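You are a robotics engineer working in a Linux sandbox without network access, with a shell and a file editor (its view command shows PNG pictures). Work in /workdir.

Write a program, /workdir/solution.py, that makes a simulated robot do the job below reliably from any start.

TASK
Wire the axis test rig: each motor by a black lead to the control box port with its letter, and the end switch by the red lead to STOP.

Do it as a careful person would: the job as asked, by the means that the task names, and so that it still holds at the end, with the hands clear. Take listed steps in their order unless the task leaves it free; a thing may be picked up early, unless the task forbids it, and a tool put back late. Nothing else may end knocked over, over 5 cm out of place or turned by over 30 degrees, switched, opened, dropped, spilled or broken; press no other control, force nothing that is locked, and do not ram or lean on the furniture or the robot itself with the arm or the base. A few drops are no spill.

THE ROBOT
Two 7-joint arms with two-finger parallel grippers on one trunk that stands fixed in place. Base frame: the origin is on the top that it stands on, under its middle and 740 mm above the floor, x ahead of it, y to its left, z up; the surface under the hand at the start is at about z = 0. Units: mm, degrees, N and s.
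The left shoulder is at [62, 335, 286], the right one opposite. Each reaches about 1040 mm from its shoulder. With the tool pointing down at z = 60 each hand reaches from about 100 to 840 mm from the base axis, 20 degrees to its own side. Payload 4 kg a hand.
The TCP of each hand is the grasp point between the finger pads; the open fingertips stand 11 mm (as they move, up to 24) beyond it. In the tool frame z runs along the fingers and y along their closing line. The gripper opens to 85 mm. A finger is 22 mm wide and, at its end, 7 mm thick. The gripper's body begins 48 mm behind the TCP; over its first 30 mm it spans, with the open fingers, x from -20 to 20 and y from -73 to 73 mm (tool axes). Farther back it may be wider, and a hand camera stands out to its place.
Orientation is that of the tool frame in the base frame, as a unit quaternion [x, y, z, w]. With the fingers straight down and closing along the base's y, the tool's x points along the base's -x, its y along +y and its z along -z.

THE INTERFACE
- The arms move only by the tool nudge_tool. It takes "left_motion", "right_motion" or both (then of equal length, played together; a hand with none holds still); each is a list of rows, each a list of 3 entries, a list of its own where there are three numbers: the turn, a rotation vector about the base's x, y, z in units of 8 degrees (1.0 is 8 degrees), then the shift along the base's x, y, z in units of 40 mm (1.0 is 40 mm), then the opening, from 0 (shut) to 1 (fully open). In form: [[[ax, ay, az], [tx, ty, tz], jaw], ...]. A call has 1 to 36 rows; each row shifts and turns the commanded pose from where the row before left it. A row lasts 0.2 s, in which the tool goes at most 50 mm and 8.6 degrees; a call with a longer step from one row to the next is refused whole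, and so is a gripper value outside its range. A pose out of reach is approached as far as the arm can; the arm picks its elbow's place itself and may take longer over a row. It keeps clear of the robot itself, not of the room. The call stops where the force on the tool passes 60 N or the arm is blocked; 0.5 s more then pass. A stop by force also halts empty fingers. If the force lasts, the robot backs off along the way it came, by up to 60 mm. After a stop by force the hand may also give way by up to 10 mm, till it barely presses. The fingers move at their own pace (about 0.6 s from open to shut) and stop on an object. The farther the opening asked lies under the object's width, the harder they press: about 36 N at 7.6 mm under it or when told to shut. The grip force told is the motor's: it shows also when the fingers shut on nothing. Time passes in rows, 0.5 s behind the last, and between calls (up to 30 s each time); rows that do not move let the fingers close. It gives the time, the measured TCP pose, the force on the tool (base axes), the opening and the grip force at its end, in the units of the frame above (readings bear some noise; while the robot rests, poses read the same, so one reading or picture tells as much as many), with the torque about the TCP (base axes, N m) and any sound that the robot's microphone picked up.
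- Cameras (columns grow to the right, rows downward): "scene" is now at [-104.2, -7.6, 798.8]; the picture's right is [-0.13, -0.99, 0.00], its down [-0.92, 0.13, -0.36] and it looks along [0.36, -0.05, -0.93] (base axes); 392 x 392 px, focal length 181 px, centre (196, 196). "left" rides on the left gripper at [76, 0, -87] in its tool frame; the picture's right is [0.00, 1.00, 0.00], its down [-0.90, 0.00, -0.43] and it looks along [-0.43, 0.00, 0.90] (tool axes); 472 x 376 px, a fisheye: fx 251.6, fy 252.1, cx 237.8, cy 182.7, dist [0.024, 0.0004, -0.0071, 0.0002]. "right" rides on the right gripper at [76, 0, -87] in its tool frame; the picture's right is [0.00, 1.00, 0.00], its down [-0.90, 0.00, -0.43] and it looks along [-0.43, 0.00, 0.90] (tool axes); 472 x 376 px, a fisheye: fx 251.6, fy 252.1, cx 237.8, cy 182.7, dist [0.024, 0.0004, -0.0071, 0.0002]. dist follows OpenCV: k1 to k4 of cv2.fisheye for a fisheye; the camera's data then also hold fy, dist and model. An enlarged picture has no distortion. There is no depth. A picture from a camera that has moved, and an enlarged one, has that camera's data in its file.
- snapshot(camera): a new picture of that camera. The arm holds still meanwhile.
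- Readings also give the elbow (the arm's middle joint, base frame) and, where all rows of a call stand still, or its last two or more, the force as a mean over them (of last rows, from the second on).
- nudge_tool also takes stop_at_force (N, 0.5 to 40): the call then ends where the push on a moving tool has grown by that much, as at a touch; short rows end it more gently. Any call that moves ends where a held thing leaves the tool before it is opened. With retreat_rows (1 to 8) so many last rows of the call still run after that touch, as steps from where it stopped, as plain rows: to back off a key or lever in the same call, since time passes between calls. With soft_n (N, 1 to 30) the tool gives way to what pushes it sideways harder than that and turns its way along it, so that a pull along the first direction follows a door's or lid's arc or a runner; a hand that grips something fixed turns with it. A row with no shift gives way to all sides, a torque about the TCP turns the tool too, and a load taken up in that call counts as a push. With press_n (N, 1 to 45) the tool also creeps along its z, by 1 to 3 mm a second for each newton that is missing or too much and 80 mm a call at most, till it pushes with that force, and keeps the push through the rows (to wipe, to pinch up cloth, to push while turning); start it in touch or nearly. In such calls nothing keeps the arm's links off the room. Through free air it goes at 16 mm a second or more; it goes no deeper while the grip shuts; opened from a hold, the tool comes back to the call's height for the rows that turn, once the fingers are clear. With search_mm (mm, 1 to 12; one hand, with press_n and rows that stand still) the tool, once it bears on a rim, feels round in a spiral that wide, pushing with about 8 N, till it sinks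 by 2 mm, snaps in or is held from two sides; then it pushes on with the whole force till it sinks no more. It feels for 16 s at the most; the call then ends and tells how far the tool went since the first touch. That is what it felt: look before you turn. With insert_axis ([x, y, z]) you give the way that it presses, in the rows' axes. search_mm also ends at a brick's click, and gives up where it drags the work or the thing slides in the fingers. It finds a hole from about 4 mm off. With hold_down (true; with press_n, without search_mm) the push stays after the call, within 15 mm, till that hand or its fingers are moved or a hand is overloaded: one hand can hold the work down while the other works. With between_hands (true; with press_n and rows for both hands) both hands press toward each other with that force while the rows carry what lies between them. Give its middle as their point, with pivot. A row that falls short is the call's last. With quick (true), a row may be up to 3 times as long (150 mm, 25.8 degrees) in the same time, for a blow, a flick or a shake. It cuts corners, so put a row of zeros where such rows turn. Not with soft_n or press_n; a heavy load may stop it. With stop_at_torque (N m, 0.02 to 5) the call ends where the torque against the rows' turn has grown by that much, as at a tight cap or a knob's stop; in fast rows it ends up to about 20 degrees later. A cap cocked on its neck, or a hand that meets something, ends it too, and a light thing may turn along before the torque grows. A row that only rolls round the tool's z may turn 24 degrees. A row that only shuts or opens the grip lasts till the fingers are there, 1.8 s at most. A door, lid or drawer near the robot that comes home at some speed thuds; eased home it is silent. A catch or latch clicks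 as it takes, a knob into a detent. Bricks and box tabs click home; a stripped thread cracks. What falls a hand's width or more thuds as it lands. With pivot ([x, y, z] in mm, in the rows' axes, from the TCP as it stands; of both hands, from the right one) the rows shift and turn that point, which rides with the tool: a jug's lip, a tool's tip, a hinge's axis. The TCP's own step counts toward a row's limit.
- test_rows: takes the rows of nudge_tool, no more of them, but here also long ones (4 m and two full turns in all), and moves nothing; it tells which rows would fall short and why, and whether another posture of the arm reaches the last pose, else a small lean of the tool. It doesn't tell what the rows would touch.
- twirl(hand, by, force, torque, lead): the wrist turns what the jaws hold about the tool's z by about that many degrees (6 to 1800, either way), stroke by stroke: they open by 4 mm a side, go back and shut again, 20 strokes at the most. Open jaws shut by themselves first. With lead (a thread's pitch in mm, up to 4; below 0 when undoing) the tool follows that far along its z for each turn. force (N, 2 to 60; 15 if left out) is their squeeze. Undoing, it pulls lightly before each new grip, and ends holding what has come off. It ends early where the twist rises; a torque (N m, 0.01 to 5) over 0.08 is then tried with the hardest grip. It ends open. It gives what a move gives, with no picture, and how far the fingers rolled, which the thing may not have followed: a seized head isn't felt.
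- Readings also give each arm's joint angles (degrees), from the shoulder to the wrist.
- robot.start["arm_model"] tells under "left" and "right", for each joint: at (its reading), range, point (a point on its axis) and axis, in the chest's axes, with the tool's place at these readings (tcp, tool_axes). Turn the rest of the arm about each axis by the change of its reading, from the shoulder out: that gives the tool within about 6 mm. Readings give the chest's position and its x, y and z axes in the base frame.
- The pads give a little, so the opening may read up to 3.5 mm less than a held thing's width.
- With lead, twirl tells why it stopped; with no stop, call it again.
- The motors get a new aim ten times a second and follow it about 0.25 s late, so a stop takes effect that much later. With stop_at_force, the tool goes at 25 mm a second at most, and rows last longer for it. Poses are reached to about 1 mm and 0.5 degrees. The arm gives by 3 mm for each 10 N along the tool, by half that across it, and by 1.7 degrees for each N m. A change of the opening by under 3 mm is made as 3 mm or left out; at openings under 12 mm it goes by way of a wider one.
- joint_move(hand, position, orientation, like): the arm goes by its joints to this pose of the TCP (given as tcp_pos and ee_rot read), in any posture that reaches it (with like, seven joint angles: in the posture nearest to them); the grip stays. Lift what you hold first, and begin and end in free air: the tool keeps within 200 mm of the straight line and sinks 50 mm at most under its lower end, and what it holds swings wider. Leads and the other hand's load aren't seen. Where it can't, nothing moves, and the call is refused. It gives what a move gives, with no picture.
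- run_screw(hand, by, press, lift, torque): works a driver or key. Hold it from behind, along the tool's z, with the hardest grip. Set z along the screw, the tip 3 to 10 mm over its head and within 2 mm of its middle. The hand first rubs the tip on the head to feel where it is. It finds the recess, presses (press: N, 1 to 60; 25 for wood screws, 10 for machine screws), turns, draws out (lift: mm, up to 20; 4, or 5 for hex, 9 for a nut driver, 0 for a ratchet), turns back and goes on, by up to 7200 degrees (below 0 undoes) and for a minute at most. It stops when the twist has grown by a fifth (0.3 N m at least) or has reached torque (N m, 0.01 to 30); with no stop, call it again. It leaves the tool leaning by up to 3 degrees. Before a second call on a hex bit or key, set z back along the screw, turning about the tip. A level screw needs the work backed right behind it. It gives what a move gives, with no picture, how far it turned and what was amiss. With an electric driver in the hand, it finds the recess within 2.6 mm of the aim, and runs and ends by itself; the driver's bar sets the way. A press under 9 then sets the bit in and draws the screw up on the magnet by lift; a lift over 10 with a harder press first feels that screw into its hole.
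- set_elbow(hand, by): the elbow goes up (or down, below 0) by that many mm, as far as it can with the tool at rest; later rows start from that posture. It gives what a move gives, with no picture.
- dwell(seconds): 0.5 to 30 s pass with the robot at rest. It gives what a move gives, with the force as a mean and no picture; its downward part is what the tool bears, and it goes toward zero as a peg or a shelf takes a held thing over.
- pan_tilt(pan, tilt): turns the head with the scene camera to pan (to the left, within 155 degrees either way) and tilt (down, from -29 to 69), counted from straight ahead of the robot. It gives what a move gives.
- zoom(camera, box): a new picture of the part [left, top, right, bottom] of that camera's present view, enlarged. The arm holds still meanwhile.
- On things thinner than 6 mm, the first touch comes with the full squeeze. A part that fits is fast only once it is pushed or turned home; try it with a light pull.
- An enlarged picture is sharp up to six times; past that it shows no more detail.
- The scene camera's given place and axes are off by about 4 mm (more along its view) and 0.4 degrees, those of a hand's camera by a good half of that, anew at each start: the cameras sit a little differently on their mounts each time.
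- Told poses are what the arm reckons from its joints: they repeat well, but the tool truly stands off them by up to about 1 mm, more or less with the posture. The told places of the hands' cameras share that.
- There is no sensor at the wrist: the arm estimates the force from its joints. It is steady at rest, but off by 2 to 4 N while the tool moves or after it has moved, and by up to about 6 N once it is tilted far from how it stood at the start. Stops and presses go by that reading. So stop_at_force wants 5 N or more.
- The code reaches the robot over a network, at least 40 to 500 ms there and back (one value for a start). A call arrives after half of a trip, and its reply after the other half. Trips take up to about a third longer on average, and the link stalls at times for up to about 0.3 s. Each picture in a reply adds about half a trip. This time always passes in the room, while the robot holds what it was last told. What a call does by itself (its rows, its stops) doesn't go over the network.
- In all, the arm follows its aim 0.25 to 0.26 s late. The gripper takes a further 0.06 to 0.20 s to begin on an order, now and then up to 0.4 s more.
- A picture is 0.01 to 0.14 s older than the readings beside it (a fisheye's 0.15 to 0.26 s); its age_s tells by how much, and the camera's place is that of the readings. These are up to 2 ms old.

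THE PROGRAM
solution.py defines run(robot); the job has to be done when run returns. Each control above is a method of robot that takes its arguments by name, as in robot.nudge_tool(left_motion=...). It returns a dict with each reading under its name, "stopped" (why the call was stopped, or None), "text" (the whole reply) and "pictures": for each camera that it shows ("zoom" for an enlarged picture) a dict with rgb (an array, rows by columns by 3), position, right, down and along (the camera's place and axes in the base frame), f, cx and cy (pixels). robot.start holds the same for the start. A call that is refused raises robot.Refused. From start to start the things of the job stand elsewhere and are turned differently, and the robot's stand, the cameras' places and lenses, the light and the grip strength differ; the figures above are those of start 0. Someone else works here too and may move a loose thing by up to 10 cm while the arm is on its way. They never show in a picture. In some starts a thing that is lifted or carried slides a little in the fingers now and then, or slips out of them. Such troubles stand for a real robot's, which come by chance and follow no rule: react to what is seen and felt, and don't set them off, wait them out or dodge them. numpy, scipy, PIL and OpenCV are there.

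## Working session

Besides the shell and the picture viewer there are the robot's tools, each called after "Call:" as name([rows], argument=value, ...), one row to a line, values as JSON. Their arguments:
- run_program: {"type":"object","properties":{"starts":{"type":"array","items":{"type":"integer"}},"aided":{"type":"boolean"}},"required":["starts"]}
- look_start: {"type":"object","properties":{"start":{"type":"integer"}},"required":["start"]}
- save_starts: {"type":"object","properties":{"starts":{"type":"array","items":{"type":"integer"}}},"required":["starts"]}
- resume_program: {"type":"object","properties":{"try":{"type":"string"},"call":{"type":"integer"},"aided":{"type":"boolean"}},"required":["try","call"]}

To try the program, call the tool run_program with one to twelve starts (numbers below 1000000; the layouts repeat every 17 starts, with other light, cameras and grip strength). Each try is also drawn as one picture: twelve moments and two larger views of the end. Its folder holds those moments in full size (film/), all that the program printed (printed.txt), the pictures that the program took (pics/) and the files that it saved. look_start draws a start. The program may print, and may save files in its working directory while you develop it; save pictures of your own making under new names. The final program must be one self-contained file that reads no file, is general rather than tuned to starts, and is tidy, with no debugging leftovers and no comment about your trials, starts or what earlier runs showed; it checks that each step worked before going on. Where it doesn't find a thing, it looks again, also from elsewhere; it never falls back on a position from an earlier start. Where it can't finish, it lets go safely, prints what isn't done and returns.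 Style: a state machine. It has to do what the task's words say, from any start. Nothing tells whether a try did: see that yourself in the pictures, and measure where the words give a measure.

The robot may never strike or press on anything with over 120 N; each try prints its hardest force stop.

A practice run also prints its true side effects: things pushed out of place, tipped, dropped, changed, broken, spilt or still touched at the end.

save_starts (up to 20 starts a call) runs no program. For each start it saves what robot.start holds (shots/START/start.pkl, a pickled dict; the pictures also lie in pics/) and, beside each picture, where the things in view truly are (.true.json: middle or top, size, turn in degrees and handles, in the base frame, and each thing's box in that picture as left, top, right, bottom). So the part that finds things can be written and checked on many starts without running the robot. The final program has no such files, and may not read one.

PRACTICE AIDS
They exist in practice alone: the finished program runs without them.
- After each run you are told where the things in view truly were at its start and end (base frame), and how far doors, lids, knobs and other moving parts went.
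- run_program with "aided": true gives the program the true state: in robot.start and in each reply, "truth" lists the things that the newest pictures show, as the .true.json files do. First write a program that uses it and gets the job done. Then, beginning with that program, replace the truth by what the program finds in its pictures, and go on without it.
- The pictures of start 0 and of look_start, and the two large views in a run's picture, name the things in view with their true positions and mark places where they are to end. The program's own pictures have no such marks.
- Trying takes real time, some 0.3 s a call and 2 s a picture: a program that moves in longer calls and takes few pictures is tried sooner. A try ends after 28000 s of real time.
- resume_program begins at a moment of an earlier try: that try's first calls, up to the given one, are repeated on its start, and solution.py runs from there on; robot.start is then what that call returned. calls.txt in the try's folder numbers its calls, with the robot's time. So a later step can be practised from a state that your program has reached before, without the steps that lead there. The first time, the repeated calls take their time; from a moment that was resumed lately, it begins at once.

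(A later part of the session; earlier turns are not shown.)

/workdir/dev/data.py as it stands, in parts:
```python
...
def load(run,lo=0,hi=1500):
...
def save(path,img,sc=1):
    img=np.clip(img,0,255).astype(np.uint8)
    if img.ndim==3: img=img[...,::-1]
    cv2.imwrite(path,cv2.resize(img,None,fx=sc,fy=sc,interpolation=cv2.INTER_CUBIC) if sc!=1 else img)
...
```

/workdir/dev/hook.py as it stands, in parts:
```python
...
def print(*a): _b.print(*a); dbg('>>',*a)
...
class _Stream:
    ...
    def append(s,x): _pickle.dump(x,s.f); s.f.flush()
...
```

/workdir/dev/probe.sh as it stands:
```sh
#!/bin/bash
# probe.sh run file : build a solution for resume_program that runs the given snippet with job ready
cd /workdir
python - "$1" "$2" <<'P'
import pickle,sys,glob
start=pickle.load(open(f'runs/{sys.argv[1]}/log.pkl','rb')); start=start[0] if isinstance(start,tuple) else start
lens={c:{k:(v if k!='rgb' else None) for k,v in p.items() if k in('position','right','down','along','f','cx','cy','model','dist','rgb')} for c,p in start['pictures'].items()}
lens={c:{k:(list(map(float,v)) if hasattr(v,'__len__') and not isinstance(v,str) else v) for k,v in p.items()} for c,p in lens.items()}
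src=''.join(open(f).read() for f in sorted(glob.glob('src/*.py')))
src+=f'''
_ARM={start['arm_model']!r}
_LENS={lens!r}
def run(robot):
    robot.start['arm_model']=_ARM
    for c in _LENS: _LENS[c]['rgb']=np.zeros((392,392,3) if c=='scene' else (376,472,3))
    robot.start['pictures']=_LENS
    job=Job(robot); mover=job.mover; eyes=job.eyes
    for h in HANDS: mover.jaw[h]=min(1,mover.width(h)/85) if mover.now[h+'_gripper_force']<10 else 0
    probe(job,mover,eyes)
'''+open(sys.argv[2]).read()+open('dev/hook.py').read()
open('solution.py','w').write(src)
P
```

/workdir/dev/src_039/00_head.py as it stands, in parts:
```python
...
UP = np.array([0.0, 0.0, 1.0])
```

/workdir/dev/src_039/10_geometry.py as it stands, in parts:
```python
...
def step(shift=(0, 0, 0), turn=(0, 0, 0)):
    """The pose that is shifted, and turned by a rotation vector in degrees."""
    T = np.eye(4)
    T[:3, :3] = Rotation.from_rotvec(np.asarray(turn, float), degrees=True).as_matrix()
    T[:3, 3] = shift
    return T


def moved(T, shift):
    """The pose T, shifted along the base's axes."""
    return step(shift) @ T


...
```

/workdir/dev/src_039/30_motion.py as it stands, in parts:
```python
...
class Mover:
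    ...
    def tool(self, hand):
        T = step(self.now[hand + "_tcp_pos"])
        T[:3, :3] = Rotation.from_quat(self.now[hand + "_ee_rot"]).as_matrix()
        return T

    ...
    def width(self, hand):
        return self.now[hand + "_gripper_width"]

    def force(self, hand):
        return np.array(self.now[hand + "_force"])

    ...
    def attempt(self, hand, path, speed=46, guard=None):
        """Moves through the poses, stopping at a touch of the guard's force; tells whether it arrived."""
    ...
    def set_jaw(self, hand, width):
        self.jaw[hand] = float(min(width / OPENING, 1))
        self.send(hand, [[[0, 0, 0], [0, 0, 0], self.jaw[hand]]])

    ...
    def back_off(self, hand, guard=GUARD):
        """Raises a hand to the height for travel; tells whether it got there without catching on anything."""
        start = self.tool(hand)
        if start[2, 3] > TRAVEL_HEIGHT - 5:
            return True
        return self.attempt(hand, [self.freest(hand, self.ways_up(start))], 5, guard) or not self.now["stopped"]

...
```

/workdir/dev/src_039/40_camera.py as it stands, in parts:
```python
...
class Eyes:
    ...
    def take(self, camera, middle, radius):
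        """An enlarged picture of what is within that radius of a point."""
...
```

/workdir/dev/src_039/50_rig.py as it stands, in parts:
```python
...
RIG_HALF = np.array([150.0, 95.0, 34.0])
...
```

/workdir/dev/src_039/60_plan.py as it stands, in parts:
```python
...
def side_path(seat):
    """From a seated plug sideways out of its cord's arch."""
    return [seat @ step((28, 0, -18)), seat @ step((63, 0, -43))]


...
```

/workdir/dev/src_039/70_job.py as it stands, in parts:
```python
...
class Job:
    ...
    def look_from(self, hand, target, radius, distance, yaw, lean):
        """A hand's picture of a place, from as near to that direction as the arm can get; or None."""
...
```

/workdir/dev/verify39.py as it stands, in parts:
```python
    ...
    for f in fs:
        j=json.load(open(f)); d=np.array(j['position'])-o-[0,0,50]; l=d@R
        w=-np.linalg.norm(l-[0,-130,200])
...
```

View /workdir/dev/a.png

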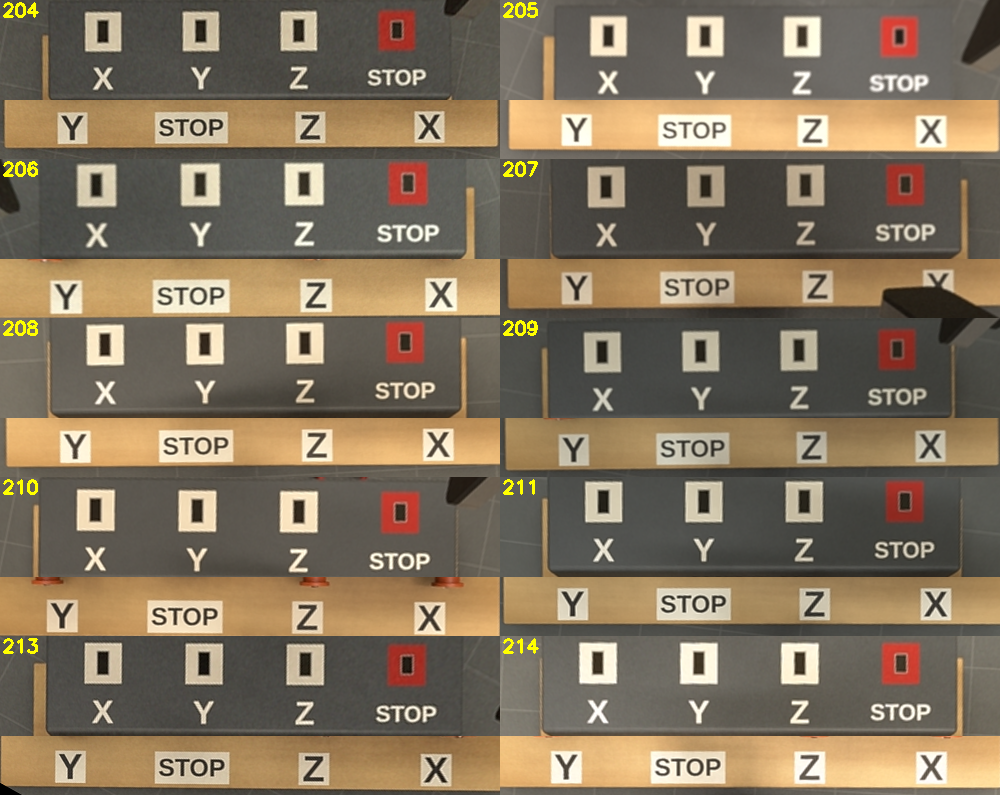

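```bash
cd /workdir && cat > dev/crop.py <<'EOF'
# crop.py RUN x y z half first last : crops round a point from all zoom pictures of those calls
import numpy as np, json, glob, cv2, sys
from PIL import Image
run=sys.argv[1]; P=np.array(list(map(float,sys.argv[2:5]))); half=float(sys.argv[5]); lo,hi=map(int,sys.argv[6:8]); far=float(sys.argv[8]) if len(sys.argv)>8 else 500
S=int(sys.argv[9]) if len(sys.argv)>9 else 240
tiles=[]
for f in sorted(glob.glob(f'runs/{run}/pics/*_zoom.json'),key=lambda f:int(f.split('/')[-1].split('_')[0])):
    n=int(f.split('/')[-1].split('_')[0])
    if not lo<=n<=hi: continue
    j=json.load(open(f)); d=P-j['position']; z=d@j['along']
    if z<20 or np.linalg.norm(d)>far: continue
    im=np.array(Image.open(f[:-4]+'png').convert('RGB'))
    u=j['f']*(d@j['right'])/z+j['cx']; v=j['f']*(d@j['down'])/z+j['cy']
    if not(0<u<im.shape[1] and 0<v<im.shape[0]): continue
    s=S/2/(j['f']*half/z); M=np.array([[s,0,S/2-s*u],[0,s,S/2-s*v]])
    t=cv2.warpAffine(im,M,(S,S),flags=cv2.INTER_CUBIC); cv2.putText(t,str(n),(2,14),0,.5,(255,255,0),1); tiles.append(t)
C=1250//S
print(len(tiles))
if len(tiles)>C*C: tiles=[tiles[k] for k in np.linspace(0,len(tiles)-1,C*C).round().astype(int)]
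tiles+=[np.zeros((S,S,3),np.uint8)]*(-len(tiles)%C)
Image.fromarray(np.concatenate([np.concatenate(tiles[k:k+C],1) for k in range(0,len(tiles),C)])).save('dev/a.png')
EOF
python dev/crop.py 039_start207 191 -71 78 35 700 1056; awk '{printf "%s:%s:%s ",$1,int($2),substr($4,1,2)} END{print ""}' runs/039_start207/calls.txt | tr ' ' '\n' | sed -n 760,880p | tr '\n' ' '
```

```text
7
760:1642:dw 761:1642:zo 762:1643:zo 763:1645:nu 764:1649:nu 765:1651:nu 766:1653:dw 767:1653:zo 768:1654:zo 769:1656:nu 770:1660:nu 771:1662:nu 772:1663:dw 773:1664:zo 774:1665:zo 775:1666:nu 776:1667:nu 777:1669:dw 778:1670:nu 779:1673:nu 780:1675:nu 781:1678:nu 782:1679:nu 783:1680:nu 784:1682:nu 785:1688:nu 786:1688:te 787:1695:nu 788:1701:jo 789:1703:nu 790:1704:dw 791:1704:zo 792:1704:zo 793:1705:zo 794:1705:zo 795:1705:zo 796:1706:zo 797:1711:te 798:1714:nu 799:1715:dw 800:1716:zo 801:1717:nu 802:1718:dw 803:1719:zo 804:1720:nu 805:1721:te 806:1722:nu 807:1722:te 808:1723:dw 809:1724:zo 810:1725:nu 811:1728:nu 812:1730:nu 813:1731:nu 814:1747:nu 815:1747:te 816:1755:nu 817:1756:te 818:1757:dw 819:1757:zo 820:1763:nu 821:1764:dw 822:1764:zo 823:1770:nu 824:1771:te 825:1792:nu 826:1792:te 827:1796:nu 828:1797:dw 829:1797:zo 830:1799:nu 831:1800:te 832:1802:nu 833:1802:te 834:1805:nu 835:1808:nu 836:1809:nu 837:1817:nu 838:1822:nu 839:1823:nu 840:1824:nu 841:1825:te 842:1828:nu 843:1828:te 844:1836:nu 845:1837:nu 846:1837:te 847:1840:nu 848:1841:nu 849:1842:te 850:1853:nu 851:1853:te 852:1854:nu 853:1871:nu 854:1876:nu 855:1878:nu 856:1879:nu 857:1879:te 858:1883:nu 859:1883:te 860:1891:nu 861:1891:te 862:1894:nu 863:1896:nu 864:1897:dw 865:1897:zo 866:1897:zo 867:1898:zo 868:1898:zo 869:1898:zo 870:1899:zo 871:1904:te 872:1908:nu 873:1909:dw 874:1909:zo 875:1911:nu 876:1912:dw 877:1912:zo 878:1914:nu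 879:1915:te 880:1916:nu 
```

View /workdir/dev/a.png

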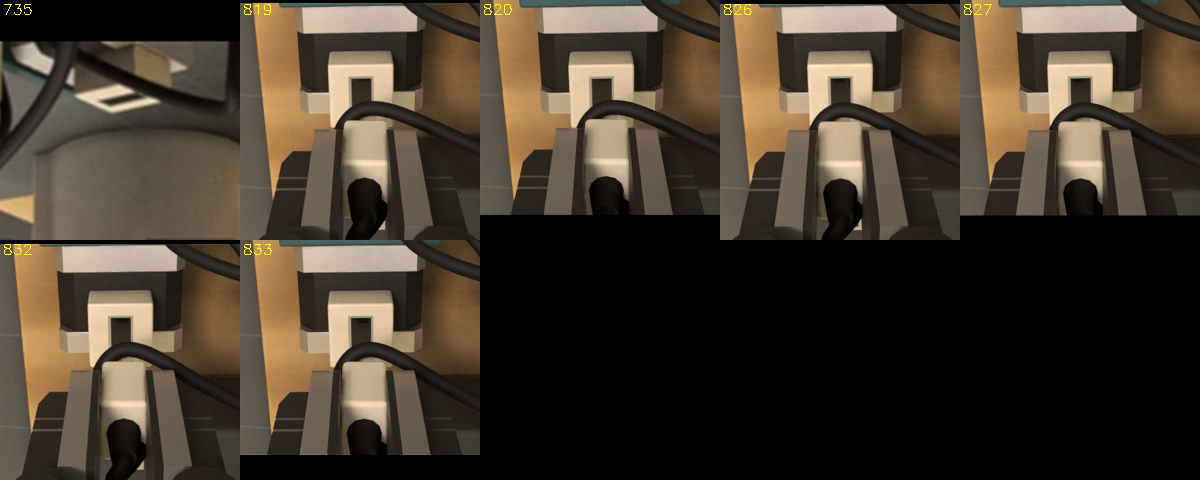

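```bash
cd /workdir && ls runs/039_start207/pics | grep json | cut -d_ -f1 | sort -n | tail -22 | tr '\n' ' '; python dev/crop.py 039_start207 191 -71 76 30 836 2000 520 310; grep -n "zoom" runs/039_start207/calls.txt | wc -l;  ls runs/039_start207/pics | grep zoom.json | wc -l;  awk '{printf "%s:%s:%s ",$1,int($2),substr($4,1,2)} END{print ""}' runs/039_start207/calls.txt | tr ' ' '\n' | sed -n 690,792p | tr '\n' ' '
```

```text
1028 1040 1041 1049 1050 1061 1062 1078 1079 1080 1081 1082 1083 1084 1088 1091 1095 1099 1105 1109 1113 1118 8
240
240
690:1482:te 691:1485:nu 692:1486:te 693:1489:nu 694:1491:nu 695:1491:te 696:1492:nu 697:1507:nu 698:1515:nu 699:1517:nu 700:1519:nu 701:1520:nu 702:1520:te 703:1523:nu 704:1523:te 705:1531:nu 706:1532:nu 707:1533:te 708:1537:nu 709:1539:nu 710:1541:dw 711:1541:zo 712:1541:zo 713:1541:zo 714:1542:zo 715:1542:zo 716:1542:zo 717:1547:te 718:1552:nu 719:1553:dw 720:1553:zo 721:1554:nu 722:1556:dw 723:1556:zo 724:1557:nu 725:1559:te 726:1561:nu 727:1561:te 728:1562:dw 729:1562:zo 730:1564:nu 731:1567:nu 732:1568:nu 733:1570:nu 734:1573:nu 735:1574:te 736:1589:nu 737:1590:nu 738:1596:jo 739:1597:nu 740:1598:dw 741:1598:zo 742:1599:zo 743:1606:nu 744:1607:nu 745:1608:nu 746:1610:nu 747:1610:te 748:1612:nu 749:1613:dw 750:1614:zo 751:1614:zo 752:1619:nu 753:1619:te 754:1622:nu 755:1622:te 756:1624:nu 757:1625:nu 758:1626:te 759:1641:nu 760:1642:dw 761:1642:zo 762:1643:zo 763:1645:nu 764:1649:nu 765:1651:nu 766:1653:dw 767:1653:zo 768:1654:zo 769:1656:nu 770:1660:nu 771:1662:nu 772:1663:dw 773:1664:zo 774:1665:zo 775:1666:nu 776:1667:nu 777:1669:dw 778:1670:nu 779:1673:nu 780:1675:nu 781:1678:nu 782:1679:nu 783:1680:nu 784:1682:nu 785:1688:nu 786:1688:te 787:1695:nu 788:1701:jo 789:1703:nu 790:1704:dw 791:1704:zo 792:1704:zo 
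```

View /workdir/dev/a.png

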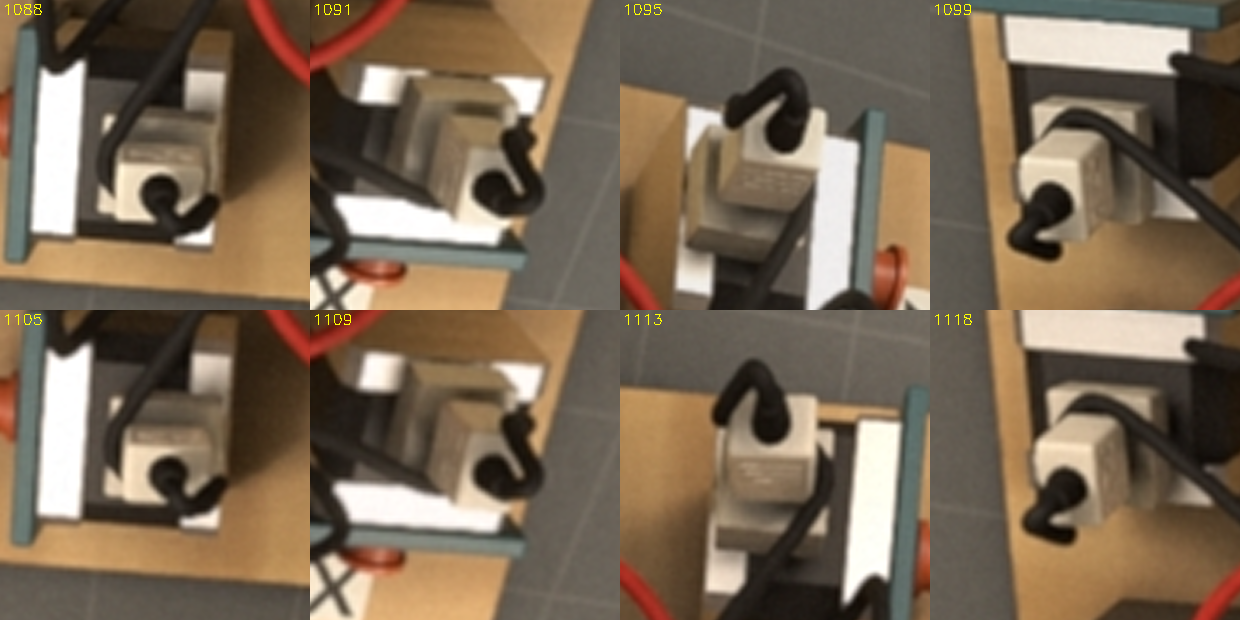

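```bash
cd /workdir && cat > dev/seq.py <<'EOF'
# seq.py RUN lo hi : compact list of calls with the picture numbers
import sys,glob
run=sys.argv[1]; lo,hi=map(int,sys.argv[2:4])
pics=sorted(int(f.split('/')[-1].split('_')[0]) for f in glob.glob(f'runs/{run}/pics/*_zoom.json')); k=0; out=[]
for l in open(f'runs/{run}/calls.txt'):
    w=l.split(); n=int(w[0]); s={'nu':'n','te':'t','zo':'Z','dw':'d','jo':'J'}.get(w[3][:2],w[3])
    if s=='Z': s+=str(pics[k]); k+=1
    if lo<=n<=hi: out.append((f'[{n}@{float(w[1]):.0f}]' if n%20==0 else '')+s)
print(' '.join(out))
EOF
python dev/seq.py 039_start212 300 900
```

```text
[300@603]n d n n n n n n n t n t n n d Z357 Z358 Z359 Z360 Z361 [320@637]Z362 t n d Z366 n d Z369 n t n t d Z375 n n n n n t [340@682]n n J n d Z388 Z389 n n n n t n d Z398 Z399 n t n t [360@719]n n t n d Z409 Z410 n d n n n n n t n n n n t [380@766]n t n n d Z430 Z431 Z432 Z433 Z434 Z435 J n d Z440 n d Z443 n t [400@795]n t d Z449 n n n n n J t n n n n t n t n n [420@861]t n n d Z471 Z472 Z473 Z474 Z475 Z476 t n d Z480 n d Z483 n t n [440@896]n J n t d Z493 n n n n n t n t d Z503 n d Z506 n [460@948]t n t n d Z514 n t n t n n n n n n n t n t [480@1009]n n t n n t n t n n n n t n t n n t n n [500@1077]d Z552 Z553 Z554 Z555 Z556 Z557 t n d Z561 n d Z564 n t n t d Z570 [520@1100]n n n n n t n t d Z581 n d Z584 n n t n d Z590 Z591 [540@1159]n n n n t n d Z599 Z600 n t n t n n d Z609 Z610 Z611 Z612 [560@1186]Z613 Z614 t n d Z618 Z619 n d n n n n n n n n t n n [580@1244]n n t n n n n t n n n n t n n n n t n n [600@1276]n n t n n n n n t n t n n n n t n n n n [620@1301]t n n n n t n n n n t n n n n t n n n n [640@1331]n t n t n J n d Z703 Z704 Z705 Z706 Z707 Z708 Z709 Z710 Z711 Z712 Z713 Z714 [660@1354]Z715 J n d Z719 t n d Z723 t n d Z728 t n d Z732 t n t [680@1400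]n d Z738 t n d Z742 t n d Z746 t n n d Z751 t n d Z755 [700@1429]Z756 Z757 Z758 Z759 Z760 Z761 J n d Z765 t n d Z769 t n d Z774 t n [720@1460]d Z778 t n t n d Z784 t n d Z788 t n d Z792 t n n d [740@1491]Z797 t n d Z801 Z802 Z803 Z804 Z805 Z806 t n d Z810 n d Z813 n t n [760@1540]n t n d Z822 Z823 Z824 Z825 Z826 Z827 Z828 J d Z831 t n d Z835 J d [780@1571]Z838 J d Z841 t n t n d Z847 t n d Z851 t n d Z855 t n [800@1609]n d Z860 t n t n d Z867 n d Z870 n t n t d Z876 n n [820@1653]n n n t n n n n n n n t n t n n t n n d [840@1712]Z900 Z901 Z902 Z903 Z904 Z905 t n d Z909 n d Z912 n t n t d Z918 n [860@1740]n n n t n t n n t n n d Z932 Z933 Z934 Z935 Z936 Z937 t n [880@1770]d Z941 n d Z944 n t n t d Z950 n n n n n t n t n [900@1802]n
```

```bash
cd /workdir && python - <<'EOF'
from PIL import Image, ImageDraw
ns=[503,506,514,554,556,561,564,570,581,584,590,591,599,600,618,619,715,719,723,728]
W=Image.new('RGB',(1250,1000))
for k,n in enumerate(ns):
    im=Image.open(f'runs/039_start212/pics/{n:03d}_zoom.png').convert('RGB').resize((250,250)); ImageDraw.Draw(im).text((2,2),str(n),fill='yellow'); W.paste(im,(250*(k%5),250*(k//5)))
W.save('dev/a.png')
EOF
```

```text
(no output)
```

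View /workdir/dev/a.png

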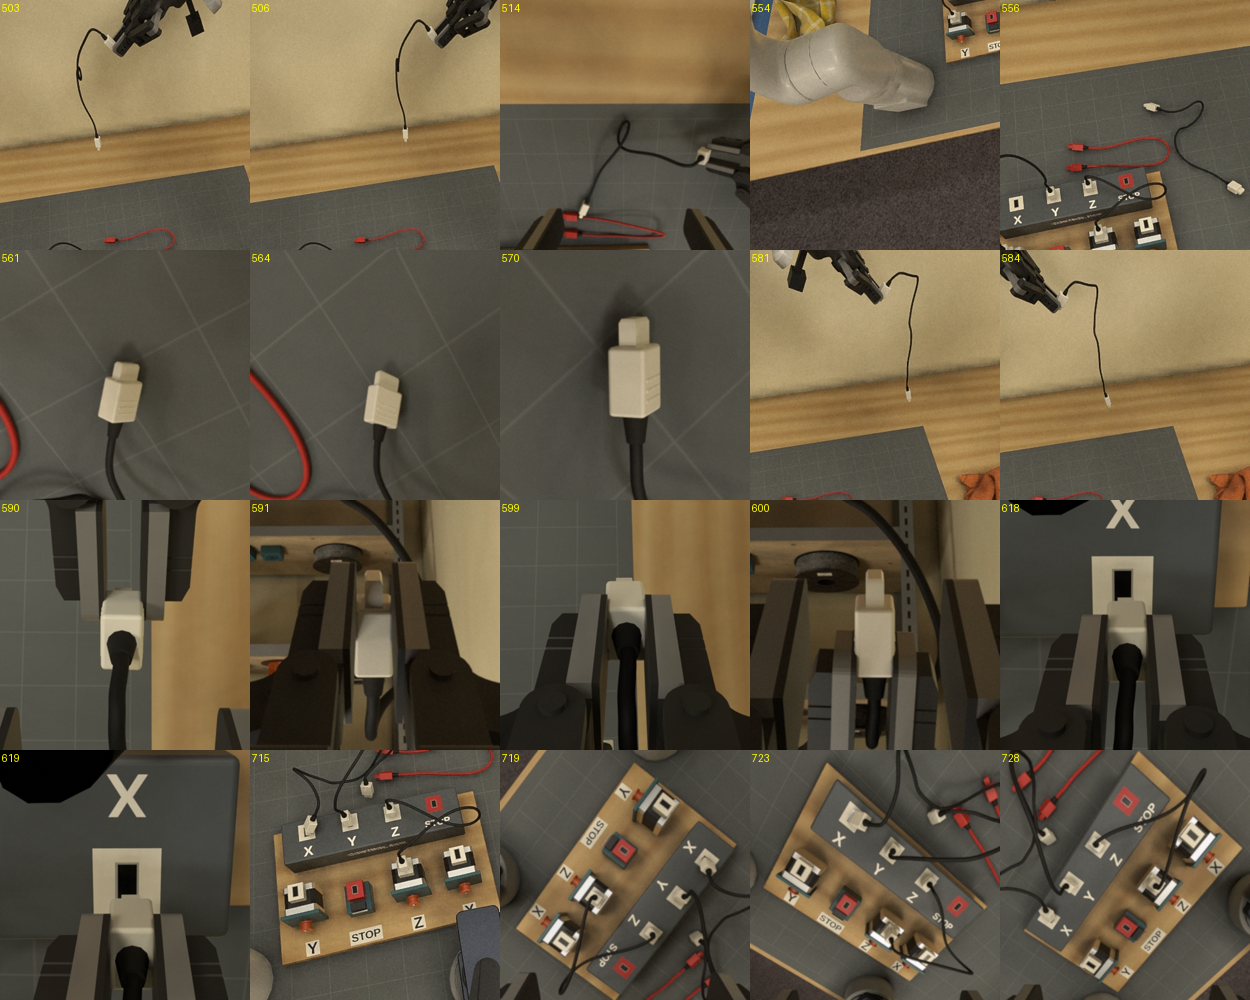

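```bash
cd /workdir && for r in runs/028_* runs/034_* runs/036_*; do awk -v r=$(basename $r) '/^  #/{n=substr($1,2)} /^STATE/{s=$2} /^TARGET/{t=$2" "$3" "$4" "$5} /^SNAG/{print r,n,s,substr(t,1,22),$0}' $r/debug.txt; done | cut -c1-150; echo; for r in runs/028_* runs/034_* runs/036_*; do awk -v r=$(basename $r) '/^  #/{n=substr($1,2)} /^TARGET/{t=$2" "$3" "$4" "$5} /^STATE carry/{line="";sw=0} /^SLOTSCORE/{line=line" "substr($2,1,4)} /^STATE sweep/{sw=1;line=line" sw"} /^STATE insert/{line=line" IN"} /^STATE (release|recover)/{if(sw)print r,n,substr(t,1,18),line,$2; sw=0}' $r/debug.txt; done | cut -c1-170; cat runs/0{28,34,36}_*/debug.txt | grep -c "STATE release"
```

```text
028_start18 582 release [108.1 -19. 67.9] [(0, SNAG [ 1.2 -4.4 -0.2]
028_start18 587 release [108.1 -19. 67.9] [(0, SNAG [-1.1  0.1  1. ]
028_start19 424 release [-108. -19. 68.] [(0, SNAG [ 2.6  0.  -2.1]
028_start19 429 release [-108. -19. 68.] [(0, SNAG [1.9 0.2 0.3]
028_start19 434 release [-108. -19. 68.] [(0, SNAG [ 0.3 -0.6  2.2]
028_start19 919 release [-36. -29. 50.1] [(0, SNAG [-1.3  5.7 -1.7]
028_start19 924 release [-36. -29. 50.1] [(0, SNAG [-1.1  3.9 -1.3]
028_start19 929 release [-36. -29. 50.1] [(0, SNAG [-2.6  1.9 -2.1]
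028_start20 201 release [ 35.9 -19. 67.8] SNAG [ 0.5 -1.2 -0.2]
028_start24 1440 release [-36. -29. 49.8] [(0, SNAG [ 3.1 -0.8 -1.6]
028_start24 1445 release [-36. -29. 49.8] [(0, SNAG [ 2.5 -1.  -0.5]
028_start24 1450 release [-36. -29. 49.8] [(0, SNAG [ 3.3 -0.9 -0.8]
028_start24 1455 release [-36. -29. 49.8] [(0, SNAG [ 3.2 -1.4 -0.7]
028_start24 1460 release [-36. -29. 49.8] [(0, SNAG [ 3.5 -1.4 -1.6]
028_start24 1465 release [-36. -29. 49.8] [(0, SNAG [ 4.4 -0.1 -2.6]
028_start24 1473 recover [-36. -29. 49.8] [(0, SNAG [ 2.5 -1.6 -2.6]
028_start27 197 release [ 35.9 -19. 68. SNAG [ 1.5  0.  -4.1]
028_start27 972 release [-36. -29. 50.1] [(0, SNAG [ 2.6 -3.9 -1.4]
028_start27 977 release [-36. -29. 50.1] [(0, SNAG [ 2.  -2.9  0.4]
028_start27 982 release [-36. -29. 50.1] [(0, SNAG [-0.9 -0.6 -2.2]
034_start100 516 release [108.2 -19. 67.5] [(0, SNAG [ 1.3  5.9 -1.9] [-5.7 -2.  -0.8]
034_start100 521 release [108.2 -19. 67.5] [(0, SNAG [ 0.7  1.1 -0.8] [-1.1  0.7 -0.1]
034_start108 607 release [-90. 67. 56.] [(np.fl SNAG [ 1.3 -3.2 -2.5] [-0.7 -3.4  0. ]
034_start109 629 release [-90. 67. 56.] [(np.fl SNAG [ 0.4 -2.5 -4.5] [-0.1 -2.5  0. ]
034_start109 634 release [-90. 67. 56.] [(np.fl SNAG [ 1.2  0.9 -3.5] [-1.   1.1  0.1]
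034_start109 639 release [-90. 67. 56.] [(np.fl SNAG [ 1.1  1.  -4. ] [-0.9  1.2 -0.1]
036_start120 630 release [108.1 -19.1 67.3] [(0 SNAG [ 0.3 -5.5 -1. ] [-5.3 -1.6  0.2]
036_start121 833 release [-35.9 -28.9 50.3] [(0 SNAG [-2.4  3.6 -1.7] [-3.5 -2.6  0.2]
036_start122 275 release [ 36. -19. 67.9] SNAG [ 1.9 -1.1 -2.9] [ 1.3 -1.8  0. ]
036_start128 2459 recover [108. -19. 67.9] [(0, SNAG [ 1.6  1.7 -7.9] [-2.  -0.7 -0.9]
036_start136 1220 release [-35.9 -29. 50. ] SNAG [-2.9 -1.  -0.6] [-3.   0.5 -0.3]
036_start137 675 release [108.1 -19. 67.8] [(0, SNAG [ 2.4 -3.  -2.1] [-3.7  1.2  0.1]
036_start138 768 release [-35.9 -29. 50.1] [(0, SNAG [-3.2  3.8  0. ] [-4.3 -2.5  0.4]

028_start18 320 [-30. 67. 56.] [(n  0.56 sw 0.86 IN release
028_start22 206 [ 36. -19. 67.5]  0.68 sw 0.66 sw 0.60 IN release
028_start22 708 [-36. -29. 50.] [(  0.49 sw 0.54 sw 0.46 IN release
028_start24 899 [-36. -29. 49.8] [  0.43 sw recover
028_start26 524 [-90. 67. 56.] [(n  0.76 sw 0.91 IN release
028_start27 968 [-36. -29. 50.1] [  0.52 sw 0.61 sw 0.63 IN release
028_start29 517 [108. -18.9 67.9]   0.78 sw 0.59 sw 0.66 IN release
034_start100 512 [108.2 -19. 67.5]   0.54 sw 0.56 sw 0.73 IN release
034_start103 285 [ 36. -19. 67.9]  0.62 sw 0.64 sw 0.60 IN release
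034_start103 1328 [-36.5 -28.2 50.1]  -0.2 sw 0.03 sw 0.47 IN recover
034_start105 201 [ 36. -19. 67.8]  0.60 sw 0.98 IN release
034_start107 573 [90. 67. 56.] [(np  0.65 sw 0.97 IN release
034_start108 503 [-90. 67. 56.] [(n  0.51 sw 0.48 sw 0.99 IN recover
034_start108 603 [-90. 67. 56.] [(n  0.44 sw 0.56 sw 0.50 IN release
034_start109 862 [-35.9 -29. 50. ]  0.43 sw 0.67 IN recover
036_start121 761 [90. 67. 56.] [(np  0.55 sw 0.64 sw 0.69 IN release
036_start122 871 [-35.9 -28.9 50.2]  0.70 sw 0.98 IN release
036_start126 868 [-36. -29. 49.8] [  0.06 sw 0.97 IN 0.97 IN recover
036_start128 410 [-30. 67. 56.] [(n  0.50 sw 0.49 sw 0.49 IN release
036_start128 1146 [-108. -18.9 68. ]  0.74 sw 0.76 sw 0.59 IN release
036_start128 1470 [108. -19. 67.9] [  0.98 IN 0.57 sw -0.0 sw 0.10 sw -0.1 sw -0.1 IN recover
036_start136 1216 [-35.9 -29. 50. ]  0.61 sw 0.59 sw 0.67 IN release
036_start137 322 [-30. 67. 56.] [(n  0.83 sw 0.95 IN release
036_start137 671 [108.1 -19. 67.8]   0.60 sw 0.99 IN release
036_start138 355 [-30. 67. 56.] [(n  0.79 sw 0.97 IN release
036_start145 900 [-90. 67. 56.] [(n  0.98 IN 0.01 sw -0.0 sw -0.0 sw 0.19 sw 0.04 IN recover
246
```

```bash
cd /workdir && cat dev/data.py; cat dev/p_job.py; sed -n 572,650p runs/039_start212/calls.txt | awk '{printf "%s:%s:%s ",$1,$2,substr($4,1,2)}'
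```

```text
import pickle, glob, time, sys
exec(''.join(open(f).read() for f in sorted(glob.glob('/workdir/src/*.py'))))
np.set_printoptions(precision=2,suppress=True,linewidth=200)
class FakeMover(Mover):
    def __init__(s, now): s.now=now
    def balls(s,h): return FakeMover.arms[h].balls(s.joints(h))
def stream(path):
    with open(path,'rb') as f:
        while True:
            try: yield pickle.load(f)
            except (EOFError,pickle.UnpicklingError): return
def read_log(run):
    it=stream(f'/workdir/runs/{run}/log.pkl'); first=next(it)
    return first if isinstance(first,tuple) else (first,list(it))
def read_fits(run):
    xs=list(stream(f'/workdir/runs/{run}/fits.pkl'))
    return xs[0] if xs and isinstance(xs[0],list) else xs
def load(run,lo=0,hi=1500):
    start,log=read_log(run)
    fixes={c:np.eye(4) for c in('scene','left','right')}
    pics=[]; now=start
    FakeMover.arms={h:Arm(start['arm_model'][h],np.array(start['chest position'])) for h in HANDS}
    for n,(name,k,r) in enumerate(log,1):
        if isinstance(r,str): continue
        if 'left_tcp_pos' in r: now=r
        if name=='zoom' and (n<60 or lo<=n<=hi):
            m=FakeMover(now); p=Picture(k['camera'],r['pictures']['zoom'],fixes,m); p.raw=r['pictures']['zoom']
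            p.n=n; p.truth=r.get('truth'); p.m=m; p.box=k['box']
            pics.append(p)
    return start,pics,fixes
def save(path,img,sc=1):
    img=np.clip(img,0,255).astype(np.uint8)
    if img.ndim==3: img=img[...,::-1]
    cv2.imwrite(path,cv2.resize(img,None,fx=sc,fy=sc,interpolation=cv2.INTER_CUBIC) if sc!=1 else img)
def tile(ims,cols):
    ims=[i if i.ndim==3 else np.dstack([i]*3) for i in ims]
    H=max(i.shape[0] for i in ims)+2; W=max(i.shape[1] for i in ims)+2
    M=np.zeros(((len(ims)+cols-1)//cols*H,cols*W,3),np.float32)
    for k,i in enumerate(ims): M[k//cols*H:k//cols*H+i.shape[0],k%cols*W:k%cols*W+i.shape[1]]=i
    return M
def overlay(p,plug,sc=1):
    im=np.clip(p.rgb,0,255).astype(np.uint8).copy()
    pts,n=outline(p,plug.pose,plug.colour)
    for u in p.project(pts): cv2.circle(im,tuple(np.round(u*16).astype(int)),20,(0,255,0),-1,cv2.LINE_AA,4)
    a=p.project(apply(plug.pose,[[0,0,-29],[0,0,8]]))
    for u in a: cv2.circle(im,tuple(np.round(u*16).astype(int)),40,(0,120,255),-1,cv2.LINE_AA,4)
    c=p.project(plug.middle); r=int(p.f*26/norm(plug.middle-p.eye))
    im=cv2.resize(cv2.getRectSubPix(im,(2*r,2*r),tuple(map(float,c))),(int(200*sc),)*2,interpolation=cv2.INTER_AREA)
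    cv2.putText(im,f'{p.n} {plug.score:.2f}',(2,12),0,.45,(255,255,0),1)
    return im
def load_fits(run,name='fit_held'):
    out=[]
    for nm,n,ps,args,res,truth in read_fits(run):
        if nm!=name: continue
        pics=[]
        for d in ps:
            p=Picture.__new__(Picture); p.camera=d['camera']; p.fixes={p.camera:np.eye(4)}; p.rgb=d['rgb'].astype(np.float32); p.told=d['pose']; p.f=d['f']; p.middle=d['middle']; p.fingers=d['fingers']; p.n=n; pics.append(p)
        out.append((n,pics,args,Plug(*res),truth))
    return out
def true_plug(truth,plug):
    c=apply(plug.pose,(0,0,-10.5)); ts=[t for t in truth if t['name'].endswith('plug')]
    return min(ts,key=lambda t:norm(t['centre']-c)) if ts else None
def wire(p,colour,roll,T,size=270,label=''):
    c=p.project(apply(T,(0,0,-9))); r=p.f*19/norm(apply(T,(0,0,-9))-p.eye); s=size/2/r
    M=np.array([[s,0,size/2-s*c[0]],[0,s,size/2-s*c[1]]])
    im=cv2.warpAffine((np.sqrt(np.clip(p.rgb,0,255)/255)*255).astype(np.uint8),M,(size,size),flags=cv2.INTER_CUBIC)
    sh=HeldShape(colour,roll); spots,along,out,radius,weight,side=sh.lines
    eye=apply(inv(T),p.eye); normal=unit(np.cross(along,spots-eye))
    points=spots+radius*normal*np.clip((normal*out).sum(-1,keepdims=True),-1,1)
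    points[...,2:]+=0.5*(norm(out,axis=1,keepdims=True)==1)*np.sign(eye[...,2:]-spots[:,2:])
    hid=np.any([hidden_by(*so,eye,spots+(radius+.15)*out) for so in sh.solids],axis=0)
    for u in p.project(apply(T,points[~hid])): cv2.circle(im,tuple(np.round((M@np.r_[u,1])*16).astype(int)),18,(0,255,0),-1,cv2.LINE_AA,4)
    cv2.putText(im,label,(2,12),0,.45,(255,255,0),1)
    return im
def calibrated(run,lo=0,hi=0):
    start,pics,fixes=load(run,lo,hi)
    T,k=find_box(pics[:6]); rig=Rig(T,k); P=[pics[6]]
    for p in pics[7:]:
        if p.camera=='scene': break
        P.append(p)
    ok=rig.calibrate(P,fixes,18) and rig.find_parts(P) and rig.calibrate(P,fixes,4)
    return start,pics,fixes,rig,ok
class _R:
    class Refused(Exception): pass
    def __init__(s,start): s.start=start
    def test_rows(s,**k): return {'text':'every row is in reach'}
def mover_at(run,n):
    start,log=read_log(run)
    m=Mover(_R(start)); m.now=[start,*[r for name,k,r in log[:n] if not isinstance(r,str) and 'left_tcp_pos' in r]][-1]
    truth=[start.get('truth'),*[r['truth'] for name,k,r in log[:n] if not isinstance(r,str) and 'truth' in r]][-1]
    return m,truth
def filled_at(run,call,S):
    import re
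    n=0; spot=None; filled=[False]*len(S)
    for l in open(f'/workdir/runs/{run}/debug.txt'):
        m=re.match(r'  #(\d+)',l)
        if m: n=int(m.group(1))
        if n>call: break
        if l.startswith('TARGET'): spot=np.array(l.split('[')[1].split(']')[0].split(),float)
        if l.startswith('STATE release'): filled[int(np.argmin([norm(s.spot-spot) for s in S]))]=True
    return filled
def slim(p): return {k:(v.astype(np.uint8) if k=='rgb' else v) for k,v in vars(p).items() if k in('camera','rgb','told','f','middle','balls','fingers','n')}
def first_round(pics):
    P0=[pics[6]]
    for p in pics[7:]:
        if p.camera=='scene': break
        P0.append(p)
    return P0
def probe(job,mover,eyes):
    d=_pickle.load(open('/workdir/dev/state.pkl','rb'))
    eyes.fixes.update(d['fixes']); rig=Rig(d['pose'],3); S=[Socket(*s) for s in d['sockets']]
    rig.ports,rig.parts=S[:4],S[4:]; P=[]
    for v in d['bare']:
        p=Picture.__new__(Picture); vars(p).update(v); p.fixes=eyes.fixes; P.append(p)
    rig.bare=P,rig.pose; job.rig=rig; job.pairs=[(S[a],S[b]) for a,b in d['pairs']]
    mover.things=[rig.body]
    job.pairs=[p for p in job.pairs if p[0].colour=='white']
    real=job.find_rig
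    def first():
        job.find_rig=real; return job.survey
    job.find_rig=first
    job.run()
572:1229.1:nu 573:1230.0:nu 574:1231.0:nu 575:1232.3:nu 576:1237.0:nu 577:1237.2:te 578:1238.9:nu 579:1241.1:nu 580:1243.9:nu 581:1245.3:nu 582:1245.5:te 583:1247.1:nu 584:1248.6:nu 585:1250.3:nu 586:1252.7:nu 587:1252.9:te 588:1254.3:nu 589:1256.7:nu 590:1258.8:nu 591:1261.2:nu 592:1261.4:te 593:1262.8:nu 594:1265.2:nu 595:1266.9:nu 596:1268.5:nu 597:1268.8:te 598:1271.7:nu 599:1273.8:nu 600:1276.2:nu 601:1277.7:nu 602:1277.9:te 603:1279.1:nu 604:1281.3:nu 605:1283.2:nu 606:1284.7:nu 607:1285.7:nu 608:1285.9:te 609:1287.8:nu 610:1288.0:te 611:1289.3:nu 612:1291.6:nu 613:1293.3:nu 614:1294.7:nu 615:1294.9:te 616:1296.4:nu 617:1298.0:nu 618:1299.4:nu 619:1300.6:nu 620:1300.9:te 621:1302.7:nu 622:1304.7:nu 623:1306.7:nu 624:1309.2:nu 625:1309.4:te 626:1311.1:nu 627:1313.5:nu 628:1315.2:nu 629:1316.7:nu 630:1316.9:te 631:1318.7:nu 632:1320.8:nu 633:1322.5:nu 634:1323.8:nu 635:1324.0:te 636:1325.3:nu 637:1326.9:nu 638:1328.2:nu 639:1330.0:nu 640:1331.0:nu 641:1331.2:te 642:1334.3:nu 643:1334.5:te 644:1342.0:nu 645:1346.7:jo 646:1348.0:nu 647:1349.2:dw 648:1349.4:zo 649:1349.8:zo 650:1350.1:zo 
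```

Call:
save_starts(starts=[212,207])

```text
shots/212: start.pkl, pics/000_scene.true.json, pics/000_right.true.json, pics/000_left.true.json
shots/207: start.pkl, pics/000_scene.true.json, pics/000_right.true.json, pics/000_left.true.json
```

```bash
cd /workdir && cp shots/212/start.pkl runs/039_start212/log.pkl && cp shots/207/start.pkl runs/039_start207/log.pkl && cat > dev/p_snag.py <<'EOF'
def probe(job,mover,eyes):
    hand='right'; other='left'
    T=step((192,108,0),(0,0,-88)); mover.things=[(T@step((0,0,34)),RIG_HALF)]
    seat=mover.tool(hand); print('seat',seat[:3].round(2).tolist(),mover.force(hand),mover.width(hand))
    c=seat[:3,3]+20*UP
    def look(tag):
        ps=[eyes.take('scene',c,150),eyes.take(other,c,150)]
        for k,p in enumerate(ps): cv2.imwrite(f's_{tag}_{k}.jpg',p.rgb.astype(np.uint8)[...,::-1])
        r=job.mover.robot.snapshot(camera=hand); cv2.imwrite(f's_{tag}_2.jpg',r['pictures'][hand]['rgb'][...,::-1])
        print(tag,mover.tool(hand)[:3,3],mover.force(hand),mover.now['stopped'] and 'stop',mover.pops)
    for yaw in (0,330,30,300,60,270,90):
        if job.look_from(other,c,150,330,yaw,45): print('yaw',yaw); break
    look('a')
    mover.set_jaw(hand,28)
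    aside,out=side_path(mover.tool(hand))
    mover.attempt(hand,[aside,out],4,7); look('b')
    mover.back_off(hand,6); look('c')
    pull = mover.force(hand) * [1, 1, 0]
    mover.attempt(hand, [moved(mover.tool(hand), np.clip(6 * pull, -20, 20) - 30 * UP)], 5, 7); look('d')
EOF
dev/probe.sh 039_start212 dev/p_snag.py && python -c "import solution" && rm -f debug.txt
```

```text
(no output)
```

Call:
resume_program(try="039_start212", call=574)

```text
start 212: the program ran to its end; ended at 1256 s after 23 calls; force stops 0; side effects: rig lead y is still touched; picture: runs/041_start212/film.png
truly, at the start (base frame, mm): black motor lead middle [445.0, 130.0, 12.0]; motor plug middle [420.0, 226.0, 6.0], turned 174.0 degrees; motor plug middle [460.0, 226.0, 6.0], turned 133.0 degrees; black motor lead middle [532.0, 46.0, 14.0]; motor plug middle [494.0, 137.0, 6.0], turned -167.0 degrees; motor plug middle [534.0, 142.0, 6.0], turned 139.0 degrees; black motor lead middle [-15.0, -176.0, 8.0]; motor plug middle [71.0, -208.0, 6.0], turned 138.0 degrees; motor plug middle [51.0, -244.0, 6.0], turned -62.0 degrees; red switch lead middle [336.0, 8.0, 13.0]; switch plug middle [323.0, 106.0, 6.0], turned 176.0 degrees; switch plug middle [363.0, 101.0, 6.0], turned 135.0 degrees; axis test rig middle [192.0, 108.0, 34.0], turned -88.0 degrees; yellow towel middle [247.0, 556.0, 19.0], its own corners [[304.0, 503.0, 1.0], [344.0, 577.0, 1.0], [125.0, 589.0, 1.0], [178.0, 426.0, 1.0]], 27% lying open
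truly, at the end (base frame, mm): black motor lead middle [216.0, 23.0, 108.0]; motor plug middle [261.0, 80.0, 67.0], turned -90.0 degrees; motor plug middle [175.0, 72.0, 79.0], turned -86.0 degrees; black motor lead middle [216.0, 164.0, 165.0]; motor plug middle [259.0, 140.0, 67.0], turned -87.0 degrees; motor plug middle [171.0, 215.0, 79.0], turned 91.0 degrees; black motor lead middle [317.0, 161.0, 67.0]; motor plug middle [257.0, 200.0, 67.0], turned -88.0 degrees; red switch lead middle [341.0, 6.0, 4.0]; switch plug middle [329.0, 105.0, 9.0], turned 173.0 degrees; switch plug middle [370.0, 98.0, 10.0], turned 160.0 degrees; axis test rig middle [192.0, 108.0, 34.0], turned -88.0 degrees; yellow towel middle [247.0, 556.0, 19.0], its own corners [[304.0, 503.0, 1.0], [344.0, 577.0, 1.0], [125.0, 589.0, 1.0], [178.0, 426.0, 1.0]], 27% lying open
seat [[-0.99, -0.03, -0.11, 259.5], [-0.03, 1.0, 0.02, 199.7], [0.11, 0.03, -0.99, 93.1]] [0.4 4.3 0.4] 11.2
yaw 0
a [259.3 199.6  93.2] [0.5 4.5 0.5] None 0
b [200.4 196.3 141.1] [ 0.1  3.3 -1.4] None 0
c [202.  194.3 144.8] [ 0.2  1.2 -0.8] None 0
d [203.5 201.7 115.2] [-0.9  1.7 -2.2] None 0
cpu 0.3 calls 23 MB 110
```

```bash
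cd /workdir && cat > dev/smont.py <<'EOF'
import sys,glob
from PIL import Image, ImageDraw
fs=sorted(glob.glob(f'runs/{sys.argv[1]}/s_*.jpg')); C=int(sys.argv[2]) if len(sys.argv)>2 else 3; S=int(sys.argv[3]) if len(sys.argv)>3 else 330
W=Image.new('RGB',(S*C,S*((len(fs)+C-1)//C)))
for k,f in enumerate(fs):
    im=Image.open(f).convert('RGB'); im=im.point(lambda v:int(255*(v/255)**.7)); im.thumbnail((S,S)); ImageDraw.Draw(im).text((2,2),f.split('/s_')[-1][:-4],fill='yellow'); W.paste(im,(S*(k%C),S*(k//C)))
W.save('dev/a.png')
EOF
python dev/smont.py 041_start212 3 400; cat runs/041_start212/debug.txt | cut -c1-220 | grep -v zoom
```

```text
>> seat [[-0.99, -0.03, -0.11, 259.5], [-0.03, 1.0, 0.02, 199.7], [0.11, 0.03, -0.99, 93.1]] [0.4 4.3 0.4] 11.2
  #1 joint l  t1237.0 p[146.8, 200.3, 316.6] F[1.4, 1.7, 2.0] w85.2 q[106, -22, -6, 128, 25, 86, -117] 
  #2 dwell r  t1238.3 p[259.3, 199.6, 93.2] F[0.5, 4.5, 0.5] w11.2 q[61, 48, -8, 75, 0, 58, 115] 
>> yaw 0
  #6 snapshot right
>> a [259.3 199.6  93.2] [0.5 4.5 0.5] None 0
  #7 nudge r  t1240.9 p[258.1, 199.0, 92.2] F[-0.6, 2.2, -2.5] w27.9 q[61, 48, -8, 76, 0, 58, 115] 
  #8 nudge r {'stop_at_force': 7} t1245.6 p[199.9, 196.6, 141.4] F[0.1, 3.4, -1.2] w27.9 q[66, 41, -10, 79, 0, 61, 109] 
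  #9 dwell r  t1246.8 p[200.4, 196.3, 141.1] F[0.1, 3.3, -1.4] w27.9 q[66, 41, -10, 79, 0, 61, 109] 
  #12 snapshot right
>> b [200.4 196.3 141.1] [ 0.1  3.3 -1.4] None 0
  #13 test right every row is in reach
  #14 nudge r {'stop_at_force': 6} t1249.4 p[202.0, 194.4, 145.2] F[0.3, 1.0, -1.1] w27.9 q[66, 41, -10, 79, 0, 61, 109] ['stopped in row 3 (right hand): the force on the tool changed by as muc']
  #15 dwell r  t1250.6 p[202.0, 194.3, 144.8] F[0.2, 1.2, -0.8] w27.9 q[66, 41, -10, 79, 0, 61, 109] 
  #18 snapshot right
>> c [202.  194.3 144.8] [ 0.2  1.2 -0.8] None 0
  #19 nudge r {'stop_at_force': 7} t1253.7 p[203.4, 201.6, 114.8] F[-1.0, 1.7, -2.4] w27.9 q[66, 44, -10, 79, 0, 58, 109] 
  #20 dwell r  t1254.9 p[203.5, 201.7, 115.2] F[-0.9, 1.7, -2.2] w27.9 q[66, 44, -10, 79, 0, 58, 109] 
  #23 snapshot right
>> d [203.5 201.7 115.2] [-0.9  1.7 -2.2] None 0
>> cpu 0.3 calls 23 MB 110
```

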